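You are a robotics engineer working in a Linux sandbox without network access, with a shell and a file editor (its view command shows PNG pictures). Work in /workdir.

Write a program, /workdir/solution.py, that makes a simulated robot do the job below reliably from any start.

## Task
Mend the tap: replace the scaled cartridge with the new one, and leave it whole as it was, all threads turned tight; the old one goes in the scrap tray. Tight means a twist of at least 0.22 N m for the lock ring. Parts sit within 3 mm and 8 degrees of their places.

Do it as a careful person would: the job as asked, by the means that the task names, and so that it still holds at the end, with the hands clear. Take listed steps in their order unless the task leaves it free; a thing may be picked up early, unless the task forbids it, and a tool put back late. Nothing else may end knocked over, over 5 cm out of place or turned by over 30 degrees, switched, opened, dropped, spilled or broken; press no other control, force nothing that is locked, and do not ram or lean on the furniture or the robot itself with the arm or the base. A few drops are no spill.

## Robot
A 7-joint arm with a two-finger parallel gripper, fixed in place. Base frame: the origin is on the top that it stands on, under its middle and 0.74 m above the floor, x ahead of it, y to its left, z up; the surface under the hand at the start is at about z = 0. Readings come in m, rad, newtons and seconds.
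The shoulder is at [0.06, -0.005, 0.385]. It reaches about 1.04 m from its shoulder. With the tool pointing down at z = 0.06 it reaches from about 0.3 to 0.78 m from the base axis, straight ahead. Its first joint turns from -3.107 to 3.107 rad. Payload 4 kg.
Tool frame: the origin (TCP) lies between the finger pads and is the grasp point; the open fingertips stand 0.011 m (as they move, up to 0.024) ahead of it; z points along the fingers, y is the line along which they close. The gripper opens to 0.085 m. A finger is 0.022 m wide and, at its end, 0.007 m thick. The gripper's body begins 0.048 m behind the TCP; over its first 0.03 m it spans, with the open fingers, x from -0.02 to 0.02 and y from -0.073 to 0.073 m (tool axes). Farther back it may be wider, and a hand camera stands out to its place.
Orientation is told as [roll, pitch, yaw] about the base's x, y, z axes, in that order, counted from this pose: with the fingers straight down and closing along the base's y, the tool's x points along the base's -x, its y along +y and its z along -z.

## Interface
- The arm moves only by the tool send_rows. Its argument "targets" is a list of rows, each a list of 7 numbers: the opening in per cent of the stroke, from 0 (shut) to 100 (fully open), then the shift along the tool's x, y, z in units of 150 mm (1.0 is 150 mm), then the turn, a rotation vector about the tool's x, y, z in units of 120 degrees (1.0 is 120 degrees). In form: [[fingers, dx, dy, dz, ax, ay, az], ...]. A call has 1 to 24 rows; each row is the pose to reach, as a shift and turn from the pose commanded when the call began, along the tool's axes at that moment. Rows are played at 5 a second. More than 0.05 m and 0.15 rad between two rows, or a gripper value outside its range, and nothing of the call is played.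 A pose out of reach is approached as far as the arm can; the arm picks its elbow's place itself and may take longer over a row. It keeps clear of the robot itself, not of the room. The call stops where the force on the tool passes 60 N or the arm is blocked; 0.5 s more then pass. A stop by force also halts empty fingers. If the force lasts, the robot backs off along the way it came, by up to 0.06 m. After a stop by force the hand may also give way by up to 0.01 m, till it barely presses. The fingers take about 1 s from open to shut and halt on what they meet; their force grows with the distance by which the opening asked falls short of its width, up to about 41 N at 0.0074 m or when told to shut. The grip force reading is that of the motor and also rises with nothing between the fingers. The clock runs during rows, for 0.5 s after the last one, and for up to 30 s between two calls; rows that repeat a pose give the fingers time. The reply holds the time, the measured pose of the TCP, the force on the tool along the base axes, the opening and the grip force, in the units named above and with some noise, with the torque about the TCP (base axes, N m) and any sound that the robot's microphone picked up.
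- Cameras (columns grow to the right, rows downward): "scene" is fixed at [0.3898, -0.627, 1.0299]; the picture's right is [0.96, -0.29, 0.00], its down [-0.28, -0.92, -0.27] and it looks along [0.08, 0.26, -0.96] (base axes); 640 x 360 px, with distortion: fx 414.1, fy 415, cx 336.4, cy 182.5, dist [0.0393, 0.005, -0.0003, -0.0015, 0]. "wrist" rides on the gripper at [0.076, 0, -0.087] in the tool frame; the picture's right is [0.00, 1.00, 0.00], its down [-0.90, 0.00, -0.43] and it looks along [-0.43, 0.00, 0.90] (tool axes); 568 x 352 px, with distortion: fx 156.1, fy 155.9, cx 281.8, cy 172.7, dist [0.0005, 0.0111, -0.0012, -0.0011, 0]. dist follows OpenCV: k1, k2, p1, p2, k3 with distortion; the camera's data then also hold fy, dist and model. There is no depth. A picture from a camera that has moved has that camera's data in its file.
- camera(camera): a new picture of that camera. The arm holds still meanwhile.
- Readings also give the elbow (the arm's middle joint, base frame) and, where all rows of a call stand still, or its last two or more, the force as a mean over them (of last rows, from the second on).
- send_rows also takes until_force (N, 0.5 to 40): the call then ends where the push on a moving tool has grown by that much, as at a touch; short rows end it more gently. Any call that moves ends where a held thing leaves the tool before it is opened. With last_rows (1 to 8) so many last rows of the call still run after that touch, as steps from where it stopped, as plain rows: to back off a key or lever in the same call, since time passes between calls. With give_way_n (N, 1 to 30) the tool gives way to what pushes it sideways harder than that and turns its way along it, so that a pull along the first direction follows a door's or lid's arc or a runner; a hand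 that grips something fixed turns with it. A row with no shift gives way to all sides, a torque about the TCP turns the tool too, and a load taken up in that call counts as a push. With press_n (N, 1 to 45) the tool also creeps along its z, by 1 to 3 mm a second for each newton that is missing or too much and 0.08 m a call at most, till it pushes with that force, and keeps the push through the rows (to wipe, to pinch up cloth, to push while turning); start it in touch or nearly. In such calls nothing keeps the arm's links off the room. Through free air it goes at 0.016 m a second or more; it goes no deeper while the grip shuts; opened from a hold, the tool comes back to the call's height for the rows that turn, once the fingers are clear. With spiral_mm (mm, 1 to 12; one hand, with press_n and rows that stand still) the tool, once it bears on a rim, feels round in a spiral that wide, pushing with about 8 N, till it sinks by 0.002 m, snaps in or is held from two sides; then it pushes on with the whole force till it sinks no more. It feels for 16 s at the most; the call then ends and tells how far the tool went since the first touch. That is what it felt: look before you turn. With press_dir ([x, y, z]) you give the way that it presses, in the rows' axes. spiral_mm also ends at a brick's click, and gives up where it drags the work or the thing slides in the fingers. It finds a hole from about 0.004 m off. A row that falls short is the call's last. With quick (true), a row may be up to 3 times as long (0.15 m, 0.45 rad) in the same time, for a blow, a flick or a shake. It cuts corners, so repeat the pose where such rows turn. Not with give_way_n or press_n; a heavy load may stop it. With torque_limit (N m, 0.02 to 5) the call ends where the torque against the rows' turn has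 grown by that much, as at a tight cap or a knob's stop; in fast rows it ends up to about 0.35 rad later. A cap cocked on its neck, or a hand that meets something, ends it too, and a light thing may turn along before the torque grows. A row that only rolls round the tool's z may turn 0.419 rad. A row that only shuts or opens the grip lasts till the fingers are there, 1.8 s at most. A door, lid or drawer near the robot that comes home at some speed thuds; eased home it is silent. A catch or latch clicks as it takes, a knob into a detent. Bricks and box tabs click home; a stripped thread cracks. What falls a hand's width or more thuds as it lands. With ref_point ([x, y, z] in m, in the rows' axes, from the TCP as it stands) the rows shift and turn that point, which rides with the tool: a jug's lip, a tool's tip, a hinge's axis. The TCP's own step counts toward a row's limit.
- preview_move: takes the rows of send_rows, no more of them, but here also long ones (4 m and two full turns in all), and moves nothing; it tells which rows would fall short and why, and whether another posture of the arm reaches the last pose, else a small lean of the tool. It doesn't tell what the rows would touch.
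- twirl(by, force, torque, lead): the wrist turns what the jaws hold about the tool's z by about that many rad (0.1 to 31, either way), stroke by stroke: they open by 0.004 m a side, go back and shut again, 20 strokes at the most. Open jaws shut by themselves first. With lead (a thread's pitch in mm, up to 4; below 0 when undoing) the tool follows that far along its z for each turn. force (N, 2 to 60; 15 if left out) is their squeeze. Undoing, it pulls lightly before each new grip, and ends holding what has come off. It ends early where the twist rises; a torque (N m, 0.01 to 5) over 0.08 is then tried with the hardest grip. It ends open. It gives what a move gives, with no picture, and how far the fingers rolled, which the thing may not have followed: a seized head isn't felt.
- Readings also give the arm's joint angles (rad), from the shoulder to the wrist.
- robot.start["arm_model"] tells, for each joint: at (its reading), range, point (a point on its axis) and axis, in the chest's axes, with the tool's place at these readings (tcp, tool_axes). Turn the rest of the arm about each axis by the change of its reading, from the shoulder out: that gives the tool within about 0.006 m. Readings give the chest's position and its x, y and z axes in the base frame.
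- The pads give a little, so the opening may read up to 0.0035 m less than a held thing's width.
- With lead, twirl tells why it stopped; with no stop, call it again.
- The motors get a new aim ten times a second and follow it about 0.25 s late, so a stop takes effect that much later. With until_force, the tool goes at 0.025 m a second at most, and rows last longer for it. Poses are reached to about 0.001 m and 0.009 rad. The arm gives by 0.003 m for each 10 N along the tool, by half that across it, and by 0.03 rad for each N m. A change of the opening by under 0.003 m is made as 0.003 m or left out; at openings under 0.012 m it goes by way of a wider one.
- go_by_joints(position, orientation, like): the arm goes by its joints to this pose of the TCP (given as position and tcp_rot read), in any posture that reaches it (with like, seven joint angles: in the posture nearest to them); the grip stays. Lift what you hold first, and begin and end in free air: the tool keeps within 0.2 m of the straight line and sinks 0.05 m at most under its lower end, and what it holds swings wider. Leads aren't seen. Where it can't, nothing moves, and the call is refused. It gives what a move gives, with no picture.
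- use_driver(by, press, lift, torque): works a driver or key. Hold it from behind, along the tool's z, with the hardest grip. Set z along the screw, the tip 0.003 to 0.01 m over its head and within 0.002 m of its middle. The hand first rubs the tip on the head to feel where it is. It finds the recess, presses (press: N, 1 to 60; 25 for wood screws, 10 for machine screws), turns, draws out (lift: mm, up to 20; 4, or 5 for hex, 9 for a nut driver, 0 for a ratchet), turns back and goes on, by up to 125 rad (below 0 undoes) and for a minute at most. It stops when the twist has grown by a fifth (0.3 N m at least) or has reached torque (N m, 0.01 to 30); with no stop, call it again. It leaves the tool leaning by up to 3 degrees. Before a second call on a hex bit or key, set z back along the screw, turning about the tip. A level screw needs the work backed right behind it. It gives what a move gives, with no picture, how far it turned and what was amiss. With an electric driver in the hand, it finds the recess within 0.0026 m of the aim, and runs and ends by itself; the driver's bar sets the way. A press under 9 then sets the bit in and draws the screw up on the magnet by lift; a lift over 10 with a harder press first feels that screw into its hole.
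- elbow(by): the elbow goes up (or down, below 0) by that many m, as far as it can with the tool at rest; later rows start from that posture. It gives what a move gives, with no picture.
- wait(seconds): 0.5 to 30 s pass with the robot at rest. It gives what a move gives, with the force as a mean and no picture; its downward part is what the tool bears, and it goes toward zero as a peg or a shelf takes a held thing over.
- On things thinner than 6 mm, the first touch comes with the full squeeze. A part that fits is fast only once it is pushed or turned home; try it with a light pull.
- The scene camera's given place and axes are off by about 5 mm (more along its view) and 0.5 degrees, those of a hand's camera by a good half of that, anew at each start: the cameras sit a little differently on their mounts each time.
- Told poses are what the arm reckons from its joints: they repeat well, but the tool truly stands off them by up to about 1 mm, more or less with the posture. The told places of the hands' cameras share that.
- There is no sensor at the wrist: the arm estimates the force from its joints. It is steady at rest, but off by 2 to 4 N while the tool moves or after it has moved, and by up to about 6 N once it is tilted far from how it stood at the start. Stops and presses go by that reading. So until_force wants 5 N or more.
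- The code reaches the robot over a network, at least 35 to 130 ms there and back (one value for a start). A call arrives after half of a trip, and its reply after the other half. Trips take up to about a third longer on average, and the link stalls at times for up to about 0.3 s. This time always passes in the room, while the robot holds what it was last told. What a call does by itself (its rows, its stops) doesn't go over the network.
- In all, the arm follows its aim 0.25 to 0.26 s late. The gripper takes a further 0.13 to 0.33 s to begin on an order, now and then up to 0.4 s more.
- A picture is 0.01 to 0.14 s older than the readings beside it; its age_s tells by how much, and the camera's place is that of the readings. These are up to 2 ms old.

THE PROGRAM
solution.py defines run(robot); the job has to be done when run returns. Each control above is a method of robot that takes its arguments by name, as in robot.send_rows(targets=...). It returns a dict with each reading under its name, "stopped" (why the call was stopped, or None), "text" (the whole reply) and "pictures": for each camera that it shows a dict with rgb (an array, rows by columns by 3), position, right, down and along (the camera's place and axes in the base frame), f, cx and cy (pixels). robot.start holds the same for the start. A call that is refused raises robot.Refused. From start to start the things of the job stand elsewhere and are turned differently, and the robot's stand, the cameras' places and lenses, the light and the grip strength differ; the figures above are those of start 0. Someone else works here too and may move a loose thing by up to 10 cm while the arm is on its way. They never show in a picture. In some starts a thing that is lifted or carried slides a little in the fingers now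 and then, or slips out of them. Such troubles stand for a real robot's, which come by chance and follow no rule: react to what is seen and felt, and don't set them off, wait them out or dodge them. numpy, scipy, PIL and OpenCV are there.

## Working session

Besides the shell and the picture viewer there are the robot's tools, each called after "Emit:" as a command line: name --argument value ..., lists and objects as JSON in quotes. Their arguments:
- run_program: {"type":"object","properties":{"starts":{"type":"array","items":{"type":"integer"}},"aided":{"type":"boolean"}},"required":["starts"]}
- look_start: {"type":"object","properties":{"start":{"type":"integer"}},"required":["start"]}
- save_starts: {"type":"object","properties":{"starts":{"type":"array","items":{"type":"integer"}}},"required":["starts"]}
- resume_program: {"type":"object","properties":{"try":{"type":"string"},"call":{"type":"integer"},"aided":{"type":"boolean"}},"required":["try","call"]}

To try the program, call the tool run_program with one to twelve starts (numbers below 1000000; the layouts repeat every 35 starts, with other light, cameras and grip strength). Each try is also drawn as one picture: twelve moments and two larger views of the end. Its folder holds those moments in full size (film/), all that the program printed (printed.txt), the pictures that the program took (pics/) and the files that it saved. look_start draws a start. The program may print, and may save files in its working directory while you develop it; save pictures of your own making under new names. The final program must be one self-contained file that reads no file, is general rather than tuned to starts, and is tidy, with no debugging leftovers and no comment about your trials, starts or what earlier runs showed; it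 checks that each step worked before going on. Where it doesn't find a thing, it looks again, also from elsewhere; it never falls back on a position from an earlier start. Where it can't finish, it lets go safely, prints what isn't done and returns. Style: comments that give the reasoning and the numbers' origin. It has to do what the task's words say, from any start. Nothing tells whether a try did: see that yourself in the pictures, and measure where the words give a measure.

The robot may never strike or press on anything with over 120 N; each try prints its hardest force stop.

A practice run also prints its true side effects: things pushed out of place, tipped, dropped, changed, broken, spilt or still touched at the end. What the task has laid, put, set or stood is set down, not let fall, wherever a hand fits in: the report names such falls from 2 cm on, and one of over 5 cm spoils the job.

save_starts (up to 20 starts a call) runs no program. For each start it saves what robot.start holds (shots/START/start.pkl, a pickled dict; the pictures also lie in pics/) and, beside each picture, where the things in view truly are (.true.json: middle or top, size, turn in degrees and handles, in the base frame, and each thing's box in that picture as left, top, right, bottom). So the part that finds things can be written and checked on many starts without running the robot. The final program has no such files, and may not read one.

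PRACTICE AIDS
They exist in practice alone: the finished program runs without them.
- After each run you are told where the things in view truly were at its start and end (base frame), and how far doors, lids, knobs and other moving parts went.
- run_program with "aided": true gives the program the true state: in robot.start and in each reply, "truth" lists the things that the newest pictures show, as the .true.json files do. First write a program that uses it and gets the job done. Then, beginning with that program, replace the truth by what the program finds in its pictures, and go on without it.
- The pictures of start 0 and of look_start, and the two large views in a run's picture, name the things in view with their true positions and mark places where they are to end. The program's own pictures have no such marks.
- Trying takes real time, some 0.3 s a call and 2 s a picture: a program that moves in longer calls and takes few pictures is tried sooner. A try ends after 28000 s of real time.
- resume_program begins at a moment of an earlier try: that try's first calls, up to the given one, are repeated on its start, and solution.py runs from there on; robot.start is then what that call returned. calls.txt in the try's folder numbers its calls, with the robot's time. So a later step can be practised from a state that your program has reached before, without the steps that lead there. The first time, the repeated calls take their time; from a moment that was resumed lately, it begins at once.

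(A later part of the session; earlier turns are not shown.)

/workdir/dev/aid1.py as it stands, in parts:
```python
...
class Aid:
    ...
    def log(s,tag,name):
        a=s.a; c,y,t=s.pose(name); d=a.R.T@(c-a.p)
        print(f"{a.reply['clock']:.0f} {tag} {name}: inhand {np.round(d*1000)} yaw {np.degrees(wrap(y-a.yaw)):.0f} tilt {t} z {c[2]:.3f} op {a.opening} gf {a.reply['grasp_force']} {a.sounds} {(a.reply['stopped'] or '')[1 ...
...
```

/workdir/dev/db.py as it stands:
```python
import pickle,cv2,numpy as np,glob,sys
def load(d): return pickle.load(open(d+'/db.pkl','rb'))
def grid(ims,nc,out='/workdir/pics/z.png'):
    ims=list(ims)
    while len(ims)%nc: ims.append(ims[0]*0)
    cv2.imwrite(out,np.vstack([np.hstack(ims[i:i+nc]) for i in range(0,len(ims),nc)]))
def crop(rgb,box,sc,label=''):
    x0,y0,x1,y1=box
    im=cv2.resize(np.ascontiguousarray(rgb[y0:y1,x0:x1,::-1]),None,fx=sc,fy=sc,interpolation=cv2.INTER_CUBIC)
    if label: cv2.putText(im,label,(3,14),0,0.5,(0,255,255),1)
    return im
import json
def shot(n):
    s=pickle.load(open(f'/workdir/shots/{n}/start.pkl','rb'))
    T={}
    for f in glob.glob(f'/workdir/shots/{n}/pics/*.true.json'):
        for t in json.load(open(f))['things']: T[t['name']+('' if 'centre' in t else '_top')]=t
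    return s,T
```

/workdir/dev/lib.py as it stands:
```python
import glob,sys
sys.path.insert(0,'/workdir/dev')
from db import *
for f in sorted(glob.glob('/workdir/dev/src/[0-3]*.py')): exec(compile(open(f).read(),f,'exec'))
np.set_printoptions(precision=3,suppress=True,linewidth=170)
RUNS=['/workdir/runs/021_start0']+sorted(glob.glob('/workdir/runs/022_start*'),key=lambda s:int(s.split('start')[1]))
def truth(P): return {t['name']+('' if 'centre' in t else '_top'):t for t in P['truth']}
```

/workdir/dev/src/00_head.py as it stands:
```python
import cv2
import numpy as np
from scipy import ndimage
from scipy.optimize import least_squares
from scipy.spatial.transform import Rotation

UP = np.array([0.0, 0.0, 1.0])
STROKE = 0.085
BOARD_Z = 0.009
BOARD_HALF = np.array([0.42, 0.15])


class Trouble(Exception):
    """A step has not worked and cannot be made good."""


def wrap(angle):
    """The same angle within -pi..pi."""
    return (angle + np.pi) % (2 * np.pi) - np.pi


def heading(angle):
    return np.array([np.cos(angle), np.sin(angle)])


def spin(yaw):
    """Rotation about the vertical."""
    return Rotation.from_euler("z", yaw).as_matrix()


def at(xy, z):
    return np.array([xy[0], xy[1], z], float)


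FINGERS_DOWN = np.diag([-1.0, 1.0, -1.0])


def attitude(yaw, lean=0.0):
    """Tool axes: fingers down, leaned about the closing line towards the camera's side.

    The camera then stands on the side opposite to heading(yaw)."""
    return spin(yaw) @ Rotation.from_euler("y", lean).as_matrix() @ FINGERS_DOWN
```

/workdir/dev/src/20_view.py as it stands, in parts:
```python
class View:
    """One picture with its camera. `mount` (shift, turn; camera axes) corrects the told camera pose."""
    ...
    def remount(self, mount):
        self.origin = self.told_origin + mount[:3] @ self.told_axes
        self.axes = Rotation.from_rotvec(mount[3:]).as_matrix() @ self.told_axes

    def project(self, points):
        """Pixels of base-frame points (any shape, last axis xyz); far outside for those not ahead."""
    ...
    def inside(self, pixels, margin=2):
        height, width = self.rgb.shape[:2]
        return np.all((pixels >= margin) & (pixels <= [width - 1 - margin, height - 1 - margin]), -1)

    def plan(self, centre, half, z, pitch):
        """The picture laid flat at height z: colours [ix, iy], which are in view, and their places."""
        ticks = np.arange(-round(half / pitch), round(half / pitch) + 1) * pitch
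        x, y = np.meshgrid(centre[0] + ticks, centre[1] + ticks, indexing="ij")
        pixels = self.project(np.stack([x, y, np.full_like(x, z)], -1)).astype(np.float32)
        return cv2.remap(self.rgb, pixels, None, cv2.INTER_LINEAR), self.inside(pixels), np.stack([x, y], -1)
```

View /workdir/pics/z.png

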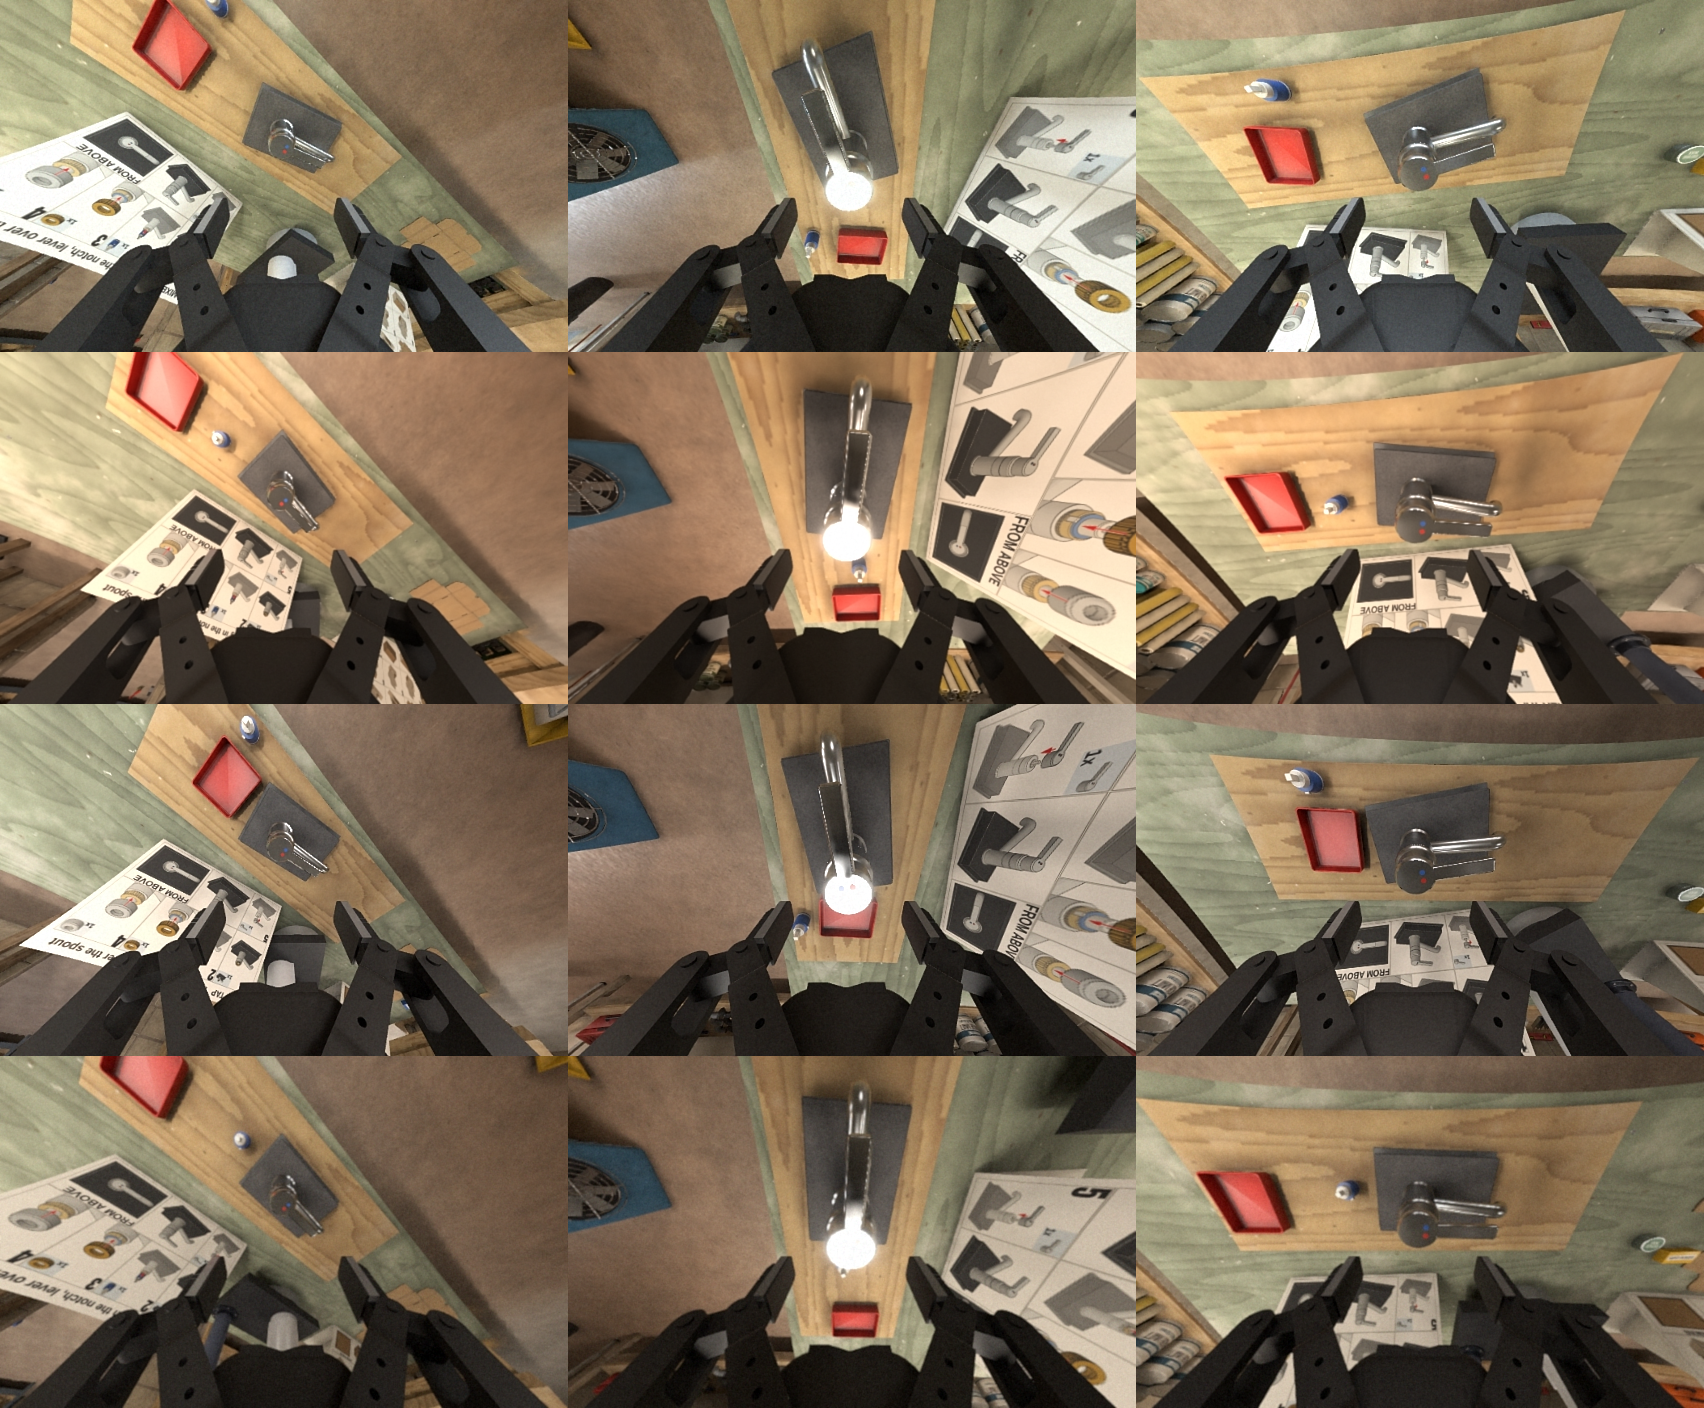

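```bash
cd /workdir && cat > dev/src/21_coarse.py <<'EOF'


def warmth(rgb):
    """ln(red / blue): about 0.6 on the board's wood, 0.25 on the bench, 0.1 on the plinth."""
    return np.log((rgb[..., 0] + 6) / (rgb[..., 2] + 6))


def redness(rgb):
    """ln(red / green): above 0.5 in the tray, about 0.22 on the board, 0 on the bench."""
    return np.log((rgb[..., 0] + 6) / (rgb[..., 1] + 6))


def best_box(field, seen, places, half, yaws, band, allowed=True):
    """The rectangle whose inner band stands highest above its outer band in a plan's `field`.

    Only the difference counts, so a colour cast drops out. Gives (difference, middle, yaw)."""
    pitch = places[1, 0, 0] - places[0, 0, 0]
    reach = int((np.hypot(*half) + band) / pitch) + 1
    x, y = np.mgrid[-reach:reach + 1, -reach:reach + 1] * pitch
    seen = seen.astype(np.float32)
    known = (field * seen).astype(np.float32)

    def mean(mask):
        kernel = (mask / mask.sum()).astype(np.float32)
        share = cv2.filter2D(seen, -1, kernel, borderType=cv2.BORDER_CONSTANT)
        return cv2.filter2D(known, -1, kernel, borderType=cv2.BORDER_CONSTANT) / np.maximum(share, 0.01), share

    best = (-np.inf, None, None)
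    for yaw in yaws:
        c, s = heading(yaw)
        out = np.maximum(abs(c * x + s * y) - half[0], abs(c * y - s * x) - half[1])
        (inner, share_in), (outer, share_out) = mean((out < 0) & (out > -band)), mean((out > 0) & (out < band))
        score = np.where((share_in > 0.6) & (share_out > 0.4) & allowed, inner - outer, -np.inf)
        i = np.unravel_index(np.argmax(score), score.shape)
        if score[i] > best[0]:
            best = (float(score[i]), places[i], yaw)
    return best


def rough_plinth(view, centre, half):
    """Middle and yaw (up to half a turn) of the grey plinth on the wood, or None."""
    rgb, seen, places = view.plan(centre, half, 0.03, 0.006)
    field = -np.minimum(warmth(rgb), 0.75) - 0.25 * np.log(np.clip(rgb.mean(-1), 50, 150))
    field[redness(rgb) > 0.5] = np.nan
    seen &= np.isfinite(field)
    score, middle, yaw = best_box(np.nan_to_num(field), seen, places, PLINTH_HALF, np.radians(np.arange(0, 180, 5)), 0.035)
    return score, middle, yaw


def rough_board(view, plinth, yaw):
    rgb, seen, places = view.plan(plinth, 0.7, BOARD_Z, 0.005)
    field = np.clip(redness(rgb) + 0.5 * warmth(rgb), 0, 0.7)
    near = np.linalg.norm(places - plinth, axis=-1) < 0.25
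    return best_box(field, seen, places, BOARD_HALF, yaw + np.radians(np.arange(-44, 45, 2)), 0.03, near)


def rough_tray(view, centre, half):
    rgb, seen, places = view.plan(centre, half, 0.025, 0.005)
    field = np.clip(redness(rgb), 0.25, 0.6)
    return best_box(field, seen, places, TRAY_HALF, np.radians(np.arange(0, 180, 10)), 0.03)
EOF
cat >> dev/src/00_head.py <<'EOF'


PLINTH_HALF = np.array([0.12, 0.085])
TRAY_HALF = np.array([0.056, 0.066])
EOF
cat > /tmp/a.py <<'EOF'
exec(open('/workdir/dev/lib.py').read())
import time
for n in range(35):
    s,T=shot(n); v=View(s['pictures']['scene'])
    t=T['mixer tap']; ty=np.radians(t['yaw']); t0=time.time()
    sc,m,y=rough_plinth(v,(0.25,0),0.95); t1=time.time()
    sb,mb,yb=rough_board(v,m,y); t2=time.time()
    st,mt,yt=rough_tray(v,mb,0.6)
    o=f"{n} plinth {sc:.2f} {(m-t['centre'][:2])*1000} {np.degrees(wrap(2*(y-ty))/2):.0f} board {sb:.2f} "
    if 'mixer tap kit board' in T: b=T['mixer tap kit board']; o+=f"{(mb-b['centre'][:2])*1000} {np.degrees(wrap(2*(yb-np.radians(b['yaw'])))/2):.0f}"
    else: o+=f"   ({np.degrees(yb):.0f}) loc {(spin(-yb)@at(m-mb,0))[:2]}"
    tr=T['scrap tray_top']
    print(o,f"tray {st:.2f} {(mt-tr['top'][:2])*1000} {np.degrees(wrap(2*(yt-np.radians(tr['yaw'])))/2):.0f}  t {t1-t0:.1f} {t2-t1:.1f}")
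EOF
python /tmp/a.py
```

```text
0 plinth 0.52 [4. 2.] 0 board 0.30 [1. 5.] -1 tray 0.32 [1. 3.] -2  t 1.6 1.0
1 plinth 0.50 [-8.  5.] 2 board 0.30 [-5.  3.] -1 tray 0.31 [-4.  5.] 0  t 1.1 0.9
2 plinth 0.48 [-10.  -6.] 2 board 0.29 [-8. -5.] 0 tray 0.29 [-7. -4.] -3  t 1.5 0.9
3 plinth 0.46 [ 1. -5.] 3 board 0.30 [ 8. -1.] 0 tray 0.29 [10.  8.] 4  t 1.1 1.0
4 plinth 0.50 [ 9. -5.] 0 board 0.27 [13. -5.] 1 tray 0.29 [15. -5.] -4  t 1.6 0.8
5 plinth 0.52 [-9. 11.] -2 board 0.30    (135) loc [0.078 0.021] tray 0.29 [-4. 15.] -1  t 1.0 1.0
6 plinth 0.46 [-8.  0.] -2 board 0.31 [-6.  3.] 1 tray 0.28 [-5. 11.] 3  t 1.3 0.9
7 plinth 0.50 [-1. -7.] -2 board 0.31    (45) loc [-0.067 -0.025] tray 0.29 [-5. -6.] -5  t 1.1 0.8
8 plinth 0.43 [ 7. 13.] -3 board 0.27    (134) loc [-0.01  -0.018] tray 0.27 [10. 15.] 0  t 1.5 1.0
9 plinth 0.51 [ 5. -2.] 1 board 0.30    (133) loc [-0.078  0.004] tray 0.25 [ 2. -5.] -2  t 1.1 0.8
10 plinth 0.39 [-11.   7.] 0 board 0.30    (133) loc [0.088 0.007] tray 0.25 [3. 2.] -83  t 1.4 1.1
11 plinth 0.50 [982. 176.] -84 board 0.07 [953.  78.] -90 tray 0.13 [699.  22.] 9  t 1.1 0.8
12 plinth 0.52 [4. 8.] 0 board 0.31 [10.  6.] 1 tray 0.31 [8. 9.] 4  t 1.5 1.0
13 plinth 0.49 [-4. -1.] -2 board 0.30    (134) loc [-0.039  0.024] tray 0.30 [-0.  7.] -4  t 1.2 0.8
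14 plinth 0.49 [-5.  0.] 2 board 0.31    (1) loc [-0.03  -0.014] tray 0.28 [-3.  9.] -5  t 1.1 1.1
15 plinth 0.42 [-15. -10.] -1 board 0.26 [ -9. -11.] -1 tray 0.31 [-13. -11.] -4  t 1.6 0.8
16 plinth 0.49 [ 1. -9.] -1 board 0.31 [  4. -11.] -1 tray 0.30 [  3. -10.] 3  t 1.4 1.1
17 plinth 0.53 [-7.  1.] 0 board 0.29    (0) loc [-0.08 -0.01] tray 0.33 [-7.  6.] -1  t 1.4 1.0
18 plinth 0.42 [-868. -352.] -30 board 0.11 [-677. -370.] 0 tray 0.06 [-1347.    69.] -82  t 1.1 0.9
19 plinth 0.40 [-15. -23.] -1 board 0.29 [-10. -13.] -1 tray 0.26 [ -6. -10.] -89  t 1.4 1.0
20 plinth 0.48 [-1. -0.] 0 board 0.30 [-1.  4.] 1 tray 0.31 [2. 5.] -4  t 1.2 0.9
21 plinth 0.48 [-10.   5.] 1 board 0.30 [-12.   4.] -1 tray 0.31 [-10.  10.] -1  t 1.2 0.9
22 plinth 0.45 [7. 5.] 2 board 0.28    (134) loc [0.024 0.039] tray 0.29 [11.  6.] 3  t 1.4 1.0
23 plinth 0.47 [ 2. -5.] 1 board 0.30    (136) loc [-0.053  0.026] tray 0.27 [ -1. -13.] 4  t 1.4 1.1
24 plinth 0.46 [-14.   4.] 3 board 0.29    (136) loc [ 0.007 -0.021] tray 0.29 [-2.  8.] -1  t 1.4 0.9
25 plinth 0.47 [12. -4.] 1 board 0.28 [ 7. -7.] 0 tray 0.29 [10. -6.] -1  t 1.4 0.9
26 plinth 0.49 [-1.  5.] -2 board 0.30    (90) loc [-0.075 -0.   ] tray 0.29 [-1. 11.] 0  t 1.3 0.9
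27 plinth 0.50 [13.  2.] 2 board 0.31    (138) loc [-0.032 -0.009] tray 0.29 [18.  9.] 0  t 1.2 0.9
28 plinth 0.48 [4. 8.] -2 board 0.31    (178) loc [-0.01 -0.01] tray 0.29 [ 1. -3.] 1  t 1.3 1.0
29 plinth 0.45 [13. -6.] -1 board 0.26 [13. -6.] 0 tray 0.33 [ 9. -6.] 0  t 1.4 1.0
30 plinth 0.47 [5. 4.] -1 board 0.30 [10.  3.] -1 tray 0.29 [9. 5.] 3  t 1.3 1.0
31 plinth 0.49 [-9.  9.] -3 board 0.29    (1) loc [-0.095  0.002] tray 0.29 [-6. 11.] 0  t 1.4 0.9
32 plinth 0.48 [9. 1.] -2 board 0.27 [10.  4.] 0 tray 0.29 [9. 5.] -5  t 1.3 0.9
33 plinth 0.49 [-1.  4.] -1 board 0.30    (177) loc [0.095 0.01 ] tray 0.24 [0. 6.] 1  t 1.2 0.9
34 plinth 0.40 [-7.  1.] -1 board 0.26    (135) loc [-0.018 -0.046] tray 0.30 [-5. 11.] 2  t 1.2 1.0
```

```bash
cd /workdir && python - <<'EOF'
s=open('dev/src/21_coarse.py').read()
s=s[:s.index('def rough_plinth')]
s+='''def on_board(places, board, margin=0.0):
    middle, yaw = board
    return np.all(abs((places - middle) @ spin(yaw)[:2, :2]) < BOARD_HALF + margin, -1)


def rough_board(view):
    """(middle, yaw) of the wooden board within the arm's reach, or None.

    The board stands some 0.3 above the bench in this field, other things by 0.15 at most."""
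    centre, yaws = np.zeros(2), np.radians(np.arange(0, 180, 5))
    for half, pitch, within in ((1.3, 0.012, 0.85), (0.55, 0.005, 0.05)):
        rgb, seen, places = view.plan(centre, half, BOARD_Z, pitch)
        field = np.clip(redness(rgb) + 0.5 * warmth(rgb), 0, 0.7)
        near = np.linalg.norm(places - centre, axis=-1) < within
        score, centre, yaw = best_box(field, seen, places, BOARD_HALF, yaws, 0.03, near)
        if score < 0.17:
            return None
        yaws = yaw + np.radians(np.arange(-5, 5.1, 1))
    print('board',round(score,2),end=' ')
    return centre, yaw


def rough_plinth(view, board):
    """(middle, yaw up to half a turn) of the grey plinth, some 0.45 colder and darker than the wood."""
    rgb, seen, places = view.plan(board[0], 0.6, 0.03, 0.005)
    field = -np.minimum(warmth(rgb), 0.75) - 0.25 * np.log(np.clip(rgb.mean(-1), 50, 150))
    score, middle, yaw = best_box(field, seen & (redness(rgb) < 0.5), places, PLINTH_HALF,
                                  np.radians(np.arange(0, 180, 4)), 0.035, on_board(places, board, -0.05))
    print('plinth',round(score,2),end=' ')
    return (middle, yaw) if score > 0.28 else None


def rough_tray(view, board):
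    """(middle, yaw) of the red tray, some 0.3 redder than the wood."""
    rgb, seen, places = view.plan(board[0], 0.6, 0.022, 0.005)
    score, middle, yaw = best_box(np.clip(redness(rgb), 0.25, 0.6), seen, places, TRAY_HALF,
                                  np.radians(np.arange(0, 180, 10)), 0.03, on_board(places, board, 0.05))
    print('tray',round(score,2),end=' ')
    return (middle, yaw) if score > 0.17 else None
'''
open('dev/src/21_coarse.py','w').write(s)
EOF
cat > /tmp/a.py <<'EOF'
exec(open('/workdir/dev/lib.py').read())
import time
def test(n,v,T):
    t=T['mixer tap']; ty=np.radians(t['yaw']); t0=time.time()
    b=rough_board(v)
    if b is None: print(n,'no board'); return
    p=rough_plinth(v,b); r=rough_tray(v,b); tr=T['scrap tray_top']
    print(n,p and ((p[0]-t['centre'][:2])*1000,round(np.degrees(wrap(2*(p[1]-ty))/2))),r and (r[0]-tr['top'][:2])*1000,round(np.degrees(b[1])),f'{time.time()-t0:.1f}')
for n in range(35):
    s,T=shot(n); test(n,View(s['pictures']['scene']),T)
for d in RUNS:
    D=load(d); T=shot(int(d.split('start')[1]))[1]
    for P in D[:2]: test(P['tag'],View(P),T)
EOF
python /tmp/a.py
```

```text
board 0.3 plinth 0.52 tray 0.31 0 (array([1., 2.]), 1) [3. 8.] 1 1.5
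board 0.31 plinth 0.51 tray 0.31 1 (array([-9.,  4.]), 1) [-5.  9.] 134 1.5
board 0.29 plinth 0.49 tray 0.29 2 (array([-12.,  -7.]), -2) [-9. -5.] 134 1.6
board 0.3 plinth 0.47 tray 0.29 3 (array([4., 0.]), 1) [8. 8.] 136 1.5
board 0.27 plinth 0.5 tray 0.29 4 (array([10., -5.]), -1) [16. -5.] 135 1.6
board 0.3 plinth 0.52 tray 0.29 5 (array([-6., 10.]), 1) [-1. 14.] 135 1.6
board 0.31 plinth 0.48 tray 0.28 6 (array([-8.,  3.]), 0) [-5.  9.] 138 1.5
board 0.31 plinth 0.51 tray 0.29 7 (array([ -4., -11.]), -1) [-3. -5.] 45 1.5
board 0.27 plinth 0.43 tray 0.26 8 (array([ 5., 12.]), -3) [13. 14.] 135 1.5
board 0.31 plinth 0.51 tray 0.25 9 (array([ 7., -2.]), -2) [-1. -5.] 132 1.5
board 0.31 plinth 0.39 tray 0.25 10 (array([-10.,   7.]), -1) [14.  2.] 134 1.5
board 0.31 plinth 0.43 tray 0.27 11 (array([-27.,  -1.]), 3) [-15.   0.] 1 1.5
board 0.32 plinth 0.52 tray 0.31 12 (array([6., 4.]), -1) [10. 10.] 134 1.5
board 0.3 plinth 0.5 tray 0.3 13 (array([-3.,  2.]), 0) [1. 5.] 134 1.4
board 0.31 plinth 0.49 tray 0.28 14 (array([-2.,  3.]), -1) [-5. 12.] 1 1.5
board 0.26 plinth 0.42 tray 0.32 15 (array([-10., -13.]), -2) [-13.  -9.] 135 1.5
board 0.32 plinth 0.49 tray 0.3 16 (array([ 1., -8.]), -1) [ 3. -9.] 136 1.5
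board 0.3 plinth 0.52 tray 0.33 17 (array([-7.,  2.]), 2) [-7.  7.] 1 1.6
board 0.27 plinth 0.39 tray 0.29 18 (array([ 14., -17.]), 0) [-5.  4.] -1 1.5
board 0.3 plinth 0.4 tray 0.26 19 (array([-15., -22.]), 1) [ -6. -14.] -2 1.5
board 0.3 plinth 0.48 tray 0.31 20 (array([0., 0.]), 3) [ 3. 10.] 134 1.5
board 0.3 plinth 0.5 tray 0.31 21 (array([-9.,  7.]), -1) [-14.  12.] 91 1.5
board 0.28 plinth 0.45 tray 0.29 22 (array([7., 6.]), -2) [11.  7.] 134 1.5
board 0.3 plinth 0.47 tray 0.27 23 (array([-1., -5.]), 3) [ -4. -13.] 136 1.5
board 0.3 plinth 0.46 tray 0.29 24 (array([-14.,   6.]), 1) [-2. 10.] 135 1.6
board 0.29 plinth 0.47 tray 0.3 25 (array([10., -3.]), -2) [ 8. -5.] 90 1.5
board 0.3 plinth 0.5 tray 0.3 26 (array([1., 7.]), 0) [-4. 13.] 91 1.1
board 0.32 plinth 0.5 tray 0.29 27 (array([10.,  4.]), 0) [20.  6.] 137 1.1
board 0.31 plinth 0.48 tray 0.29 28 (array([2., 6.]), 2) [-1. -5.] -1 1.1
board 0.26 plinth 0.45 tray 0.32 29 (array([13., -3.]), -1) [ 9. -8.] 91 1.1
board 0.31 plinth 0.47 tray 0.29 30 (array([4., 3.]), -1) [13.  9.] 134 1.0
board 0.3 plinth 0.5 tray 0.29 31 (array([-12.,   8.]), -2) [-9. 15.] 1 1.1
board 0.27 plinth 0.49 tray 0.3 32 (array([8., 3.]), 1) [13.  2.] 135 1.1
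board 0.32 plinth 0.49 tray 0.24 33 (array([2., 0.]), 2) [3. 2.] -2 1.1
board 0.26 plinth 0.41 tray 0.29 34 (array([-7.,  2.]), 0) [-5.  7.] 135 1.1
board 0.27 plinth 0.47 tray 0.29 over (array([ 1., -3.]), 1) [3. 3.] 1 1.1
board 0.27 plinth 0.45 tray 0.31 scene (array([6., 2.]), -3) [3. 8.] 1 1.2
board 0.29 plinth 0.48 tray 0.29 over (array([-2.,  2.]), 1) [ 2. -3.] 134 1.1
board 0.29 plinth 0.47 tray 0.31 scene (array([-9.,  4.]), 1) [-5.  9.] 134 1.1
board 0.29 plinth 0.48 tray 0.2 over (array([0., 0.]), -2) [-7. 22.] 134 1.1
board 0.28 plinth 0.39 tray 0.29 scene (array([-12.,  -7.]), -2) [-9. -5.] 134 1.1
board 0.26 plinth 0.43 tray 0.21 over (array([-1.,  0.]), 1) [-2.  3.] 135 1.1
board 0.3 plinth 0.49 tray 0.29 scene (array([4., 0.]), 1) [8. 8.] 136 1.1
board 0.27 plinth 0.47 tray 0.22 over (array([ 0., -2.]), -1) [-4. 18.] 134 1.1
board 0.29 plinth 0.45 tray 0.29 scene (array([ 10., -10.]), -1) [16. -5.] 134 1.1
board 0.28 plinth 0.45 tray 0.23 over (array([-1.,  1.]), 0) [2. 2.] 137 1.1
board 0.28 plinth 0.44 tray 0.28 scene (array([-8.,  3.]), 0) [-5.  9.] 138 1.2
board 0.29 plinth 0.45 tray 0.27 over (array([-7.,  1.]), 3) [0. 7.] 1 1.2
board 0.31 plinth 0.43 tray 0.27 scene (array([-27.,  -1.]), 3) [-15.   0.] 1 1.1
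board 0.28 plinth 0.46 tray 0.25 over (array([-1.,  4.]), -1) [-2.  5.] 134 1.1
board 0.29 plinth 0.44 tray 0.31 scene (array([1., 4.]), -1) [10. 10.] 134 1.1
board 0.29 plinth 0.46 tray 0.29 over (array([ 4., -3.]), -2) [ 6. -4.] 135 1.1
board 0.27 plinth 0.36 tray 0.32 scene (array([-10., -13.]), -2) [-13.  -9.] 135 1.1
board 0.28 plinth 0.48 tray 0.3 over (array([2., 0.]), 0) [8. 1.] -1 1.1
board 0.27 plinth 0.39 tray 0.29 scene (array([ 14., -17.]), 0) [-5.  4.] -1 1.1
board 0.28 plinth 0.47 tray 0.29 over (array([ 3., -5.]), -1) [-2. -5.] 91 1.1
board 0.29 plinth 0.44 tray 0.31 scene (array([-9.,  7.]), -1) [-14.  12.] 91 1.1
board 0.27 plinth 0.44 tray 0.07 over (array([-2.,  2.]), 2) None 91 1.1
board 0.27 plinth 0.42 tray 0.3 scene (array([10., -3.]), -2) [ 8. -5.] 90 1.1
board 0.28 plinth 0.44 tray 0.27 over (array([-2.,  1.]), 1) [3. 5.] 135 1.1
board 0.26 plinth 0.37 tray 0.3 scene (array([8., 3.]), 1) [13.  2.] 135 1.1
```

```bash
cd /workdir && cat > /tmp/a.py <<'EOF'
exec(open('/workdir/dev/lib.py').read())
ims=[]
for d in [RUNS[i] for i in (0,8)]:
    D=load(d)
    for P in [P for P in D if P['tag'] in('cal',)][1:4]:
        ims.append(crop(P['rgb'],(200,10,390,200),3))
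grid(ims,3)
EOF
python /tmp/a.py
```

```text
(no output)
```

View /workdir/pics/z.png

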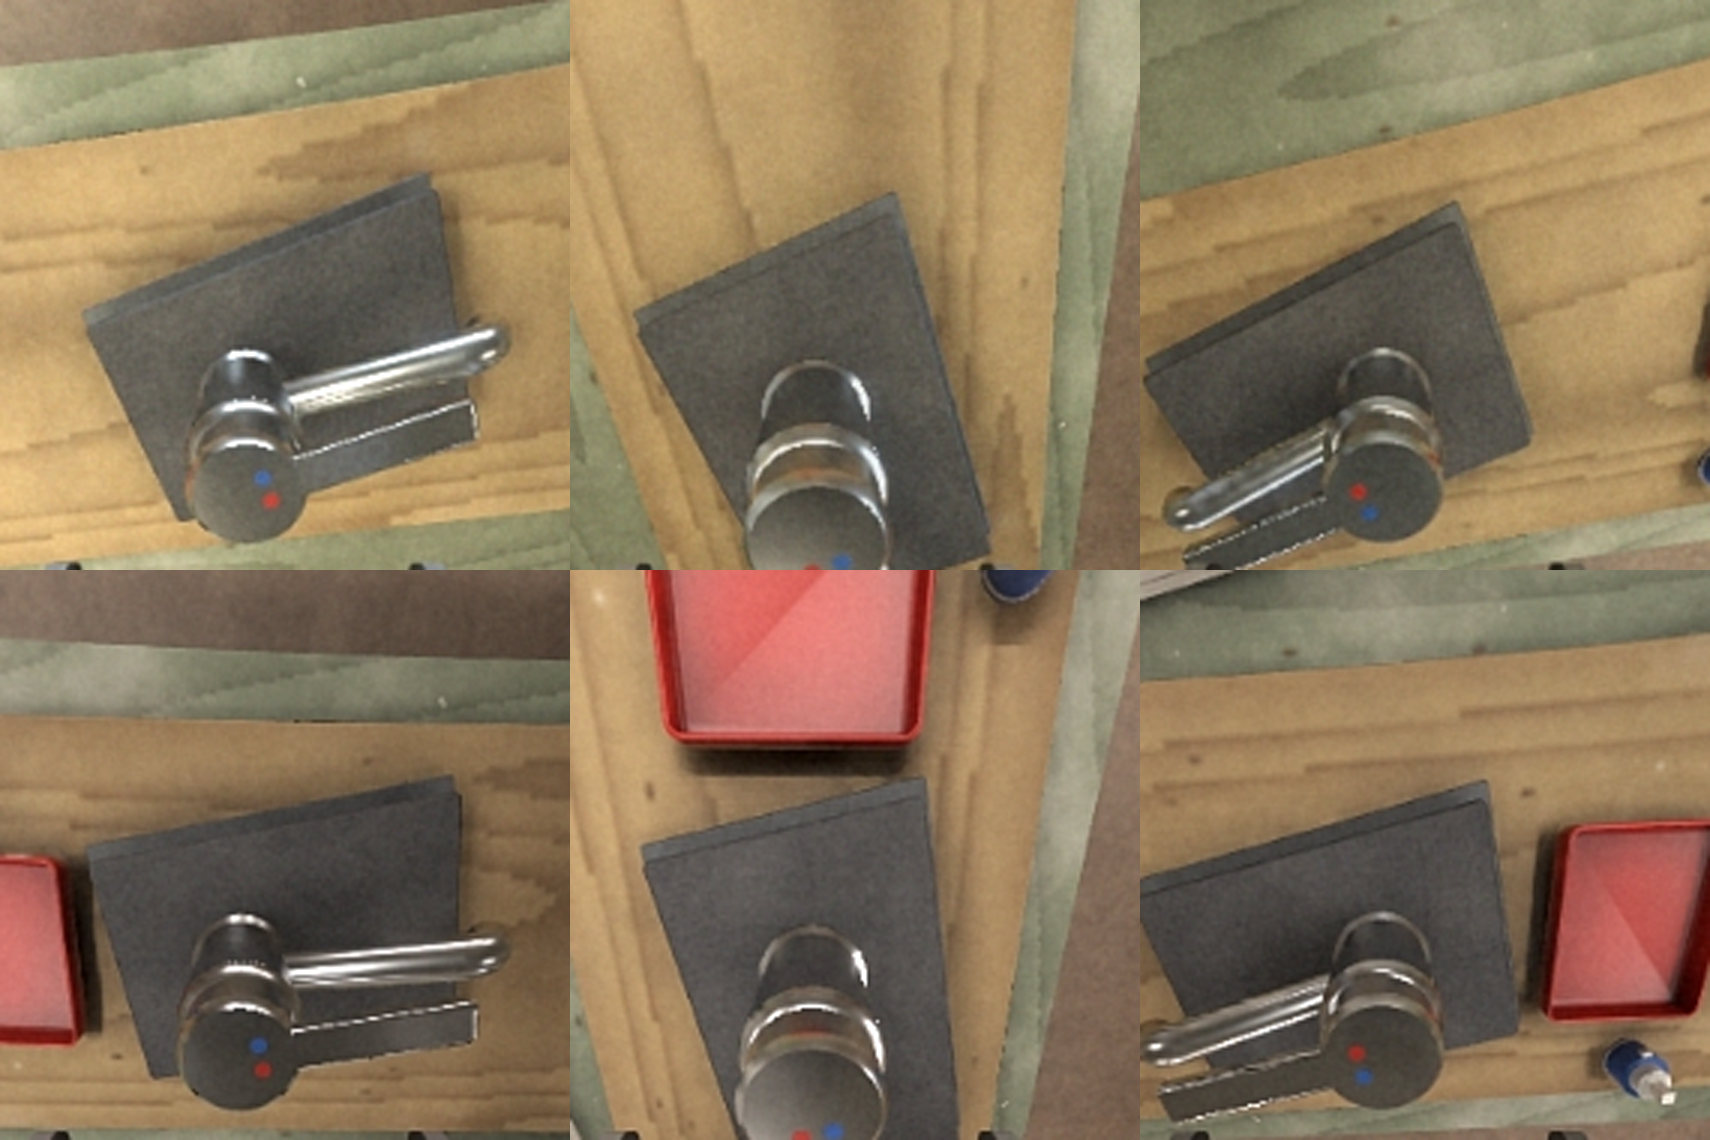

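```bash
cd /workdir && cat > dev/src/22_edges.py <<'EOF'


def find_edges(view, points, outward, reach, contrast=None):
    """For each point of a modelled outline, the strongest edge across it within `reach` pixels.

    `points` is (n, 2, 3): each with a neighbour a little way along the outline; `outward` points
    off the outline. `contrast` weighs red, green and blue into a value that must rise outwards;
    without it any change of colour counts. Gives pixels, unit normals and slopes (levels a pixel)."""
    pixels = view.project(points[:, 0])
    along = view.project(points[:, 1]) - pixels
    along /= np.maximum(np.linalg.norm(along, axis=1, keepdims=True), 1e-9)
    normal = along[:, ::-1] * [1, -1]
    normal *= np.where(np.sum(normal * (view.project(points[:, 0] + 1e-4 * outward) - pixels), 1) < 0, -1, 1)[:, None]
    steps = np.arange(-reach - 2, reach + 2.01, 0.25)
    across = pixels[:, None] + steps[:, None] * normal[:, None]
    profile = sum(cv2.remap(view.rgb, (across + side * along[:, None]).astype(np.float32), None, cv2.INTER_CUBIC)
                  for side in (-0.8, 0, 0.8)) / 3
    slope = 4 * ndimage.gaussian_filter1d(profile, 2.0, axis=1, order=1)[:, 7:-7]
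    steps = steps[7:-7]
    slope = np.linalg.norm(slope, axis=2) / np.sqrt(3) if contrast is None else slope @ contrast
    # Of two like edges the nearer one wins; a slope that still rises at the search's end is none.
    peak = (slope[:, 1:-1] >= slope[:, :-2]) & (slope[:, 1:-1] > slope[:, 2:])
    worth = peak * slope[:, 1:-1] * (1 - 0.5 * (steps[1:-1] / reach) ** 2)
    rows, k = np.arange(len(pixels)), np.argmax(worth, 1) + 1
    low, top, high = slope[rows, k - 1], slope[rows, k], slope[rows, k + 1]
    offset = steps[k] + 0.125 * np.clip((high - low) / np.maximum(2 * top - low - high, 1e-6), -1, 1)
    found = (worth[rows, k - 1] > 0) & view.inside(pixels, reach + 2)
    return pixels + offset[:, None] * normal, normal, np.where(found, top, 0.0)


def find_dots(view, centre, half, z):
    """The red and the blue dot on the lever's hub at height z: (score, red xy, blue xy)."""
    pitch = 0.0005
    rgb, seen, places = view.plan(centre, half + 0.012, z, pitch)
    red, green, blue = np.moveaxis(rgb, -1, 0)
    fields = (red - green) / (red + green + 30), (blue - red) / (blue + red + 30)
    x, y = np.mgrid[-14:15, -14:15] * pitch
    spots = []
    for field in fields:
        # A dot stands above its surroundings on every side, which an edge does not.
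        smooth = cv2.GaussianBlur(field, (0, 0), 2.0)
        rim = (abs(np.hypot(x, y) - 0.0058) < pitch).astype(np.uint8)
        spots.append(np.where(seen, smooth - cv2.dilate(smooth, rim), -1).astype(np.float32))
    x, y = np.mgrid[-30:31, -30:31] * pitch
    apart = (abs(np.hypot(x, y) - 2 * DOTS[1]) < 0.0015).astype(np.uint8)
    score = np.minimum(spots[0], cv2.dilate(spots[1], apart))
    first = places[np.unravel_index(np.argmax(score), score.shape)]
    partner = np.where(abs(np.linalg.norm(places - first, axis=-1) - 2 * DOTS[1]) < 0.0015, spots[1], -1)
    second = places[np.unravel_index(np.argmax(partner), score.shape)]
    middles = []
    for middle, field in zip((first, second), (red - green, blue - red)):
        for _ in range(3):
            r = np.linalg.norm(places - middle, axis=-1)
            lift = field - np.median(field[abs(r - 0.0058) < 0.0008])
            peak = max(np.median(lift[r < 0.0015]), 1e-3)
            weight = np.clip(lift / peak, 0.2, 0.8) - 0.2
            weight = weight * (r < 0.0052) + 1e-9 * (r < 0.001)
            middle = np.tensordot(weight, places, 2) / weight.sum()
        middles.append(middle)
    return float(score.max()), *middles
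EOF
cat >> dev/src/00_head.py <<'EOF'
DOTS = (-0.010, 0.006)
EOF
cat > /tmp/a.py <<'EOF'
exec(open('/workdir/dev/lib.py').read())
for d in RUNS:
    D=load(d); T=shot(int(d.split('start')[1]))[1]
    X=np.array(T['dome shroud']['centre'][:2]); ty=np.radians(T['dome shroud']['yaw']); o=[]
    for P in [P for P in D if P['tag'] in('over','cal','ontap tap lever')]:
        sc,r,b=find_dots(View(P),X,0.05,0.202)
        L=lambda p:np.round((spin(-ty)@at(p-X,0))[:2]*1000,1)
        o.append(f'{sc:.2f}{L(r)}{L(b)}')
    print(d[-7:],*o)
EOF
python /tmp/a.py
```

```text
_start0 0.19[-6.8  5.9][-6.9 -4.1] 0.01[65.9 16.1][66.6 25. ] 0.28[-7.1  5. ][-7.2 -4.8] 0.28[-6.7  5.5][-6.6 -4.3] 0.29[-8.1  6.1][-8.3 -3.6] 0.34[-7.   6.4][-7.1 -3.3]
_start1 0.17[-9.   5.2][-9.1 -5. ] 0.02[ 61.8 -12.3][53.5 -6.4] 0.29[-8.9  6.8][-8.9 -3.4] 0.34[-9.6  2.4][-9.7 -7.8] 0.28[-5.   1.9][-5.1 -8.2] 0.32[-10.    2.7][-10.   -7.3]
_start2 0.20[-5.3  6.2][-5.4 -4.1] 0.02[ -4.5 -85. ][-10.8 -77.5] 0.32[-5.5  4.8][-5.5 -5.3] 0.35[-7.   6.5][-7.1 -3.6] 0.31[-8.9  4.7][-8.9 -5.3] 0.35[-7.6  6.3][-7.6 -3.7]
_start3 0.18[-7.1  6.5][-7.3 -3.6] 0.01[70.3 -4.4][57.6  4.5] 0.28[-6.   4.3][-6.1 -5.6] 0.31[-9.   8.2][-9.1 -1.7] 0.32[-13.1   5.3][-13.1  -4.6] 0.30[-8.5  8.3][-8.6 -1.7]
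_start4 0.19[-3.8  3.3][-3.7 -6.7] 0.01[ 74.1 -16.2][65.5 -0.8] 0.29[-6.5  1.4][-6.5 -8.3] 0.33[-2.2  4.9][-2.  -4.7] 0.30[-5.2  9.3][-5.2 -0.4] 0.35[-2.1  5.2][-2.  -4.4]
_start6 0.18[-8.   5.5][-8.1 -4.9] 0.01[-8.9  5.2][-8.5 -4.4] 0.29[-8.4  5.7][-8.4 -4.5] 0.32[-8.9  4.6][-8.9 -5.5] 0.29[-8.3  4.8][-8.4 -5.3] 0.31[-9.4  4.7][-9.4 -5.4]
start11 0.18[-11.3   6.8][-11.2  -3.4] 0.02[-8.5  6.5][-8.5 -3.4] 0.26[-10.    7.1][-10.1  -2.8] 0.26[-10.2   5. ][-10.1  -4.9] 0.31[-8.4  3.9][-8.4 -6. ] 0.26[-9.4  4.6][-9.3 -5.4]
start12 0.19[-9.1  7.2][-9.1 -2.8] 0.03[ 61.6 -16.8][ 53.7 -17.6] 0.29[-8.2  5.9][-8.2 -4.2] 0.33[-10.    6.2][-10.1  -3.7] 0.29[-10.5   4.6][-10.6  -5.5] 0.32[-9.8  6.2][-9.9 -3.7]
start15 0.21[-4.9  4.6][-4.9 -5.6] 0.04[-10.    2.4][-9.9 -7.6] 0.33[-6.3  2.2][-6.3 -7.8] 0.31[-6.8  6.2][-6.6 -3.7] 0.33[-10.1   5.8][-10.2  -4.2] 0.34[-7.   6.6][-6.9 -3.3]
start18 0.20[-4.3  6. ][-4.6 -4.2] 0.02[-19.   17.2][-29.6  10.7] 0.31[-4.9  4.6][-4.9 -5.8] 0.32[-8.7  8.1][-8.6 -2.4] 0.32[-11.1   5.7][-11.   -4.4] 0.37[-10.2   8.2][-10.2  -2.2]
start21 0.17[-10.3   5.2][-10.4  -5.3] 0.01[-53.7 -10.1][-44.9 -15.5] 0.27[-10.3   6.3][-10.2  -4. ] 0.29[-11.5   5.3][-11.5  -5.1] 0.31[-9.6  4.7][-9.6 -5.6] 0.30[-11.6   5.2][-11.6  -5.1]
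start25 0.16[-8.2  7.7][-8.2 -2.4] 0.02[-7.3  6.7][-7.5 -3.1] 0.29[-8.1  7.8][-8.1 -2.3] 0.27[-9.6  7. ][-9.5 -3. ] 0.29[-8.5  6.1][-8.7 -3.9] 0.21[-9.4  7.8][-9.4 -2.2]
start32 0.17[-9.2  3.5][-9.1 -6.7] 0.02[64.4 37.5][73.9 36.7] 0.30[-10.    4.9][-10.   -5.3] 0.32[-7.9  1.6][-7.8 -8.3] 0.27[-5.   3.7][-5.  -6.2] 0.28[-9.5  2.5][-9.4 -7.5]
```

```bash
cd /workdir && sed -i 's/^DOTS = .*/DOTS = (-0.008, 0.005)/' dev/src/00_head.py && cat > /tmp/a.py <<'EOF'
exec(open('/workdir/dev/lib.py').read())
G=np.array([0.12,0.085,0.013,0.115,0.08,0.045,0.2025,-0.008,0.005,0.42,0.15,0.009,0.03])
def outline(v,middle,yaw,levels,step):
    P=[];O=[]
    for k in range(4):
        n=spin(yaw+k*np.pi/2)[:,0]; t=np.cross(UP,n)
        c=(v.origin-at(middle,0))@n; h=v.origin[2]
        half,z=max(levels,key=lambda l:(l[0][k%2]-c)/(h-l[1]))
        L=step[1][1-k%2]
        s=np.linspace(-L,L,int(2*L/step[0]))
        p=at(middle,z)+half[k%2]*n+s[:,None]*t
        P.append(np.stack([p,p+0.001*t],1)); O.append(np.tile(n,(len(s),1)))
    return np.concatenate(P),np.concatenate(O)
def plinth(v,tap,G): return outline(v,tap[:2]-G[12]*heading(tap[2]),tap[2],[(G[:2],0.009),(G[:2],G[2]),(G[3:5],G[5])],(0.006,(0.105,0.07)))
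def board(v,b,G): return outline(v,b[:2],b[2],[(G[9:11],G[11]),(G[9:11],0.)],(0.02,(0.4,0.135)))
def dots(tap,G): return np.array([at(tap[:2],G[6])+spin(tap[2])@[G[7],s*G[8],0] for s in (1,-1)])
S=[]
for d in RUNS:
    D=load(d); T=shot(int(d.split('start')[1]))[1]
    X=np.array(T['dome shroud']['centre'][:2]); ty=np.radians(T['dome shroud']['yaw'])
    V=[View(P) for P in D if P['tag'] in('over','cal','ontap tap lever','tap around tap lever')]
    b=rough_board(V[0])
    dd=[]
    for v in V:
        sc,r,bl=find_dots(v,X,0.02,0.202); dd.append(v.project(np.array([at(r,.202),at(bl,.202)])) if sc>0.1 else None)
    S.append(dict(V=V,x=np.r_[np.zeros(6),X,ty,b[0],b[1]],dd=dd,X=X,ty=ty,d=d))
def meas(s,G,reach):
    s['e']=[]
    for v in s['V']:
        v.remount(s['x'][:6]); e=[]
        for (P,O),c,th in ((plinth(v,s['x'][6:9],G),np.array([1,0,-1.]),8),(board(v,s['x'][9:],G),np.array([-1.3,1,0.3]),3)):
            px,n,sl=find_edges(v,P,O,reach,c); ok=(sl>th)&(px[:,1]<190); e.append((px,n,ok))
        s['e'].append(e)
def res(s,x,G,parts=False):
    r=[[],[],[]]
    for v,e,dd in zip(s['V'],s['e'],s['dd']):
        v.remount(x[:6])
        for i,((P,O),(px,n,ok)) in enumerate(zip((plinth(v,x[6:9],G),board(v,x[9:],G)),e)):
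            r[i].append(np.sum((v.project(P[:,0])-px)*n,1)[ok])
        if dd is not None: r[2].append((v.project(dots(x[6:9],G))-dd).ravel())
    r=[np.concatenate(a) for a in r]
    if parts: return r
    soft=lambda a:np.sign(a)*np.sqrt(np.log1p((a/0.4)**2))*0.4
    return np.r_[soft(r[0]),soft(r[1])*0.7,r[2]*4,x[:3]/0.003*0.5,x[3:6]/0.005*0.5]
for it,reach in enumerate((5,4,3,2,2,2)):
    H=np.zeros((len(G),len(G))); g=np.zeros(len(G))
    for s in S:
        meas(s,G,reach); s['x']=least_squares(lambda x:res(s,x,G),s['x'],x_scale=0.001,max_nfev=8).x
        r=res(s,s['x'],G); z=np.r_[s['x'],G]
        J=np.array([(res(s,(z+1e-6*e)[:12],(z+1e-6*e)[12:])-r)/1e-6 for e in np.eye(len(z))]).T
        A,B=J[:,:12],J[:,12:]; B=B-A@np.linalg.lstsq(A,B,rcond=None)[0]
        H+=B.T@B; g+=B.T@r
    W=np.eye(len(G))*1e4; 
    for i in (7,12): W[i,i]=1e12 if i==12 else 1e4
    G=G-np.linalg.solve(H+W,g); print('\n',G*1000)
for s in S:
    r=res(s,s['x'],G,True)
    print(s['d'][-7:],s['x'][:3]*1000,np.degrees(s['x'][3:6]),(s['x'][6:8]-s['X'])*1000,f"{np.degrees(s['x'][8]-s['ty']):.2f}",[round(float(1.48*np.median(abs(a))),2) for a in r],[len(a) for a in r])
EOF
time python /tmp/a.py
```

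```text
board 0.27 board 0.29 board 0.29 board 0.26 board 0.27 board 0.28 board 0.29 board 0.28 board 0.29 board 0.28 board 0.28 board 0.27 board 0.28 
 [119.908  84.928  17.326 113.925  78.097  44.441 202.099  -7.894   4.991 420.028 149.951   7.343  30.   ]

 [119.693  84.818  17.447 111.265  75.823  50.663 202.278  -8.042   4.987 419.429 149.717   7.923  30.   ]

 [119.729  84.825  17.357 110.274  75.15   52.823 202.45   -8.05    4.987 419.461 149.681   8.226  30.   ]

 [119.761  84.826  17.328 109.89   74.919  53.549 202.477  -8.022   4.987 419.502 149.664   8.304  30.   ]

 [119.765  84.825  17.329 109.815  74.876  53.689 202.483  -8.018   4.987 419.532 149.659   8.326  30.   ]

 [119.769  84.823  17.337 109.8    74.868  53.711 202.481  -8.015   4.987 419.551 149.658   8.331  30.   ]
_start0 [ 0.421 -0.281 -3.748] [ 0.261 -0.144 -0.144] [-0.064  0.474] -0.43 [0.25, 0.26, 0.17] [595, 340, 24]
_start1 [-2.265 -2.766 -0.092] [ 0.161 -0.29  -0.028] [-0.002 -1.526] -0.52 [0.21, 0.27, 0.15] [571, 316, 24]
_start2 [1.001 0.239 0.799] [ 0.027 -0.213 -0.11 ] [ 0.539 -0.78 ] 0.03 [0.16, 0.19, 0.13] [570, 302, 24]
_start3 [ 3.973  0.389 -1.944] [0.122 0.149 0.106] [-1.339  1.11 ] -0.77 [0.16, 0.18, 0.09] [586, 345, 20]
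_start4 [-0.598  2.881 -4.155] [ 0.223 -0.193 -0.065] [ 1.693 -0.495] 0.57 [0.21, 0.25, 0.23] [579, 313, 24]
_start6 [-0.847 -0.568  1.229] [ 0.132 -0.25  -0.148] [-0.127  0.177] -0.12 [0.2, 0.22, 0.18] [582, 349, 24]
start11 [-0.736  0.007 -2.305] [-0.305  0.094 -0.088] [-0.966  0.941] 0.43 [0.14, 0.15, 0.15] [569, 325, 24]
start12 [ 0.744  0.669 -0.836] [-0.308 -0.155 -0.074] [-0.704  1.164] -0.39 [0.14, 0.18, 0.09] [571, 330, 24]
start15 [1.564 0.912 0.082] [ 0.182 -0.302 -0.032] [-0.723 -0.457] 0.38 [0.18, 0.23, 0.19] [583, 326, 24]
start18 [ 2.341 -0.567  4.357] [-0.037 -0.195 -0.076] [ 0.158 -0.117] 0.10 [0.22, 0.25, 0.14] [604, 335, 24]
start21 [ 0.057 -0.591  3.692] [0.044 0.157 0.099] [-0.38  -1.737] 0.21 [0.26, 0.33, 0.09] [569, 320, 24]
start25 [ 0.46  -0.792  0.05 ] [ 0.098 -0.077 -0.027] [-1.856  0.232] -0.08 [0.21, 0.23, 0.2] [571, 317, 20]
start32 [-2.153 -1.841 -0.891] [ 0.097 -0.155 -0.08 ] [-0.396 -0.795] 0.06 [0.18, 0.28, 0.07] [590, 328, 20]
real	0m40.620s
user	1m12.081s
sys	0m0.304s
```

```bash
cd /workdir && cat >> /tmp/a.py <<'EOF'
pickle.dump({s['d']:s['x'] for s in S},open('/workdir/dev/cal.pkl','wb'))
EOF
python /tmp/a.py >/dev/null; cat > /tmp/b.py <<'EOF'
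exec(open('/workdir/dev/lib.py').read())
ims=[]
for d in [RUNS[i] for i in (0,5,8)]:
    D=load(d)
    for tag in ('tap around lock ring','around lock ring','above lock ring'):
        P=[P for P in D if P['tag']==tag]
        if P: ims.append(crop(P[-1]['rgb'],(225,150,345,250),4.5,tag))
grid(ims,3)
EOF
python /tmp/b.py
```

```text
(no output)
```

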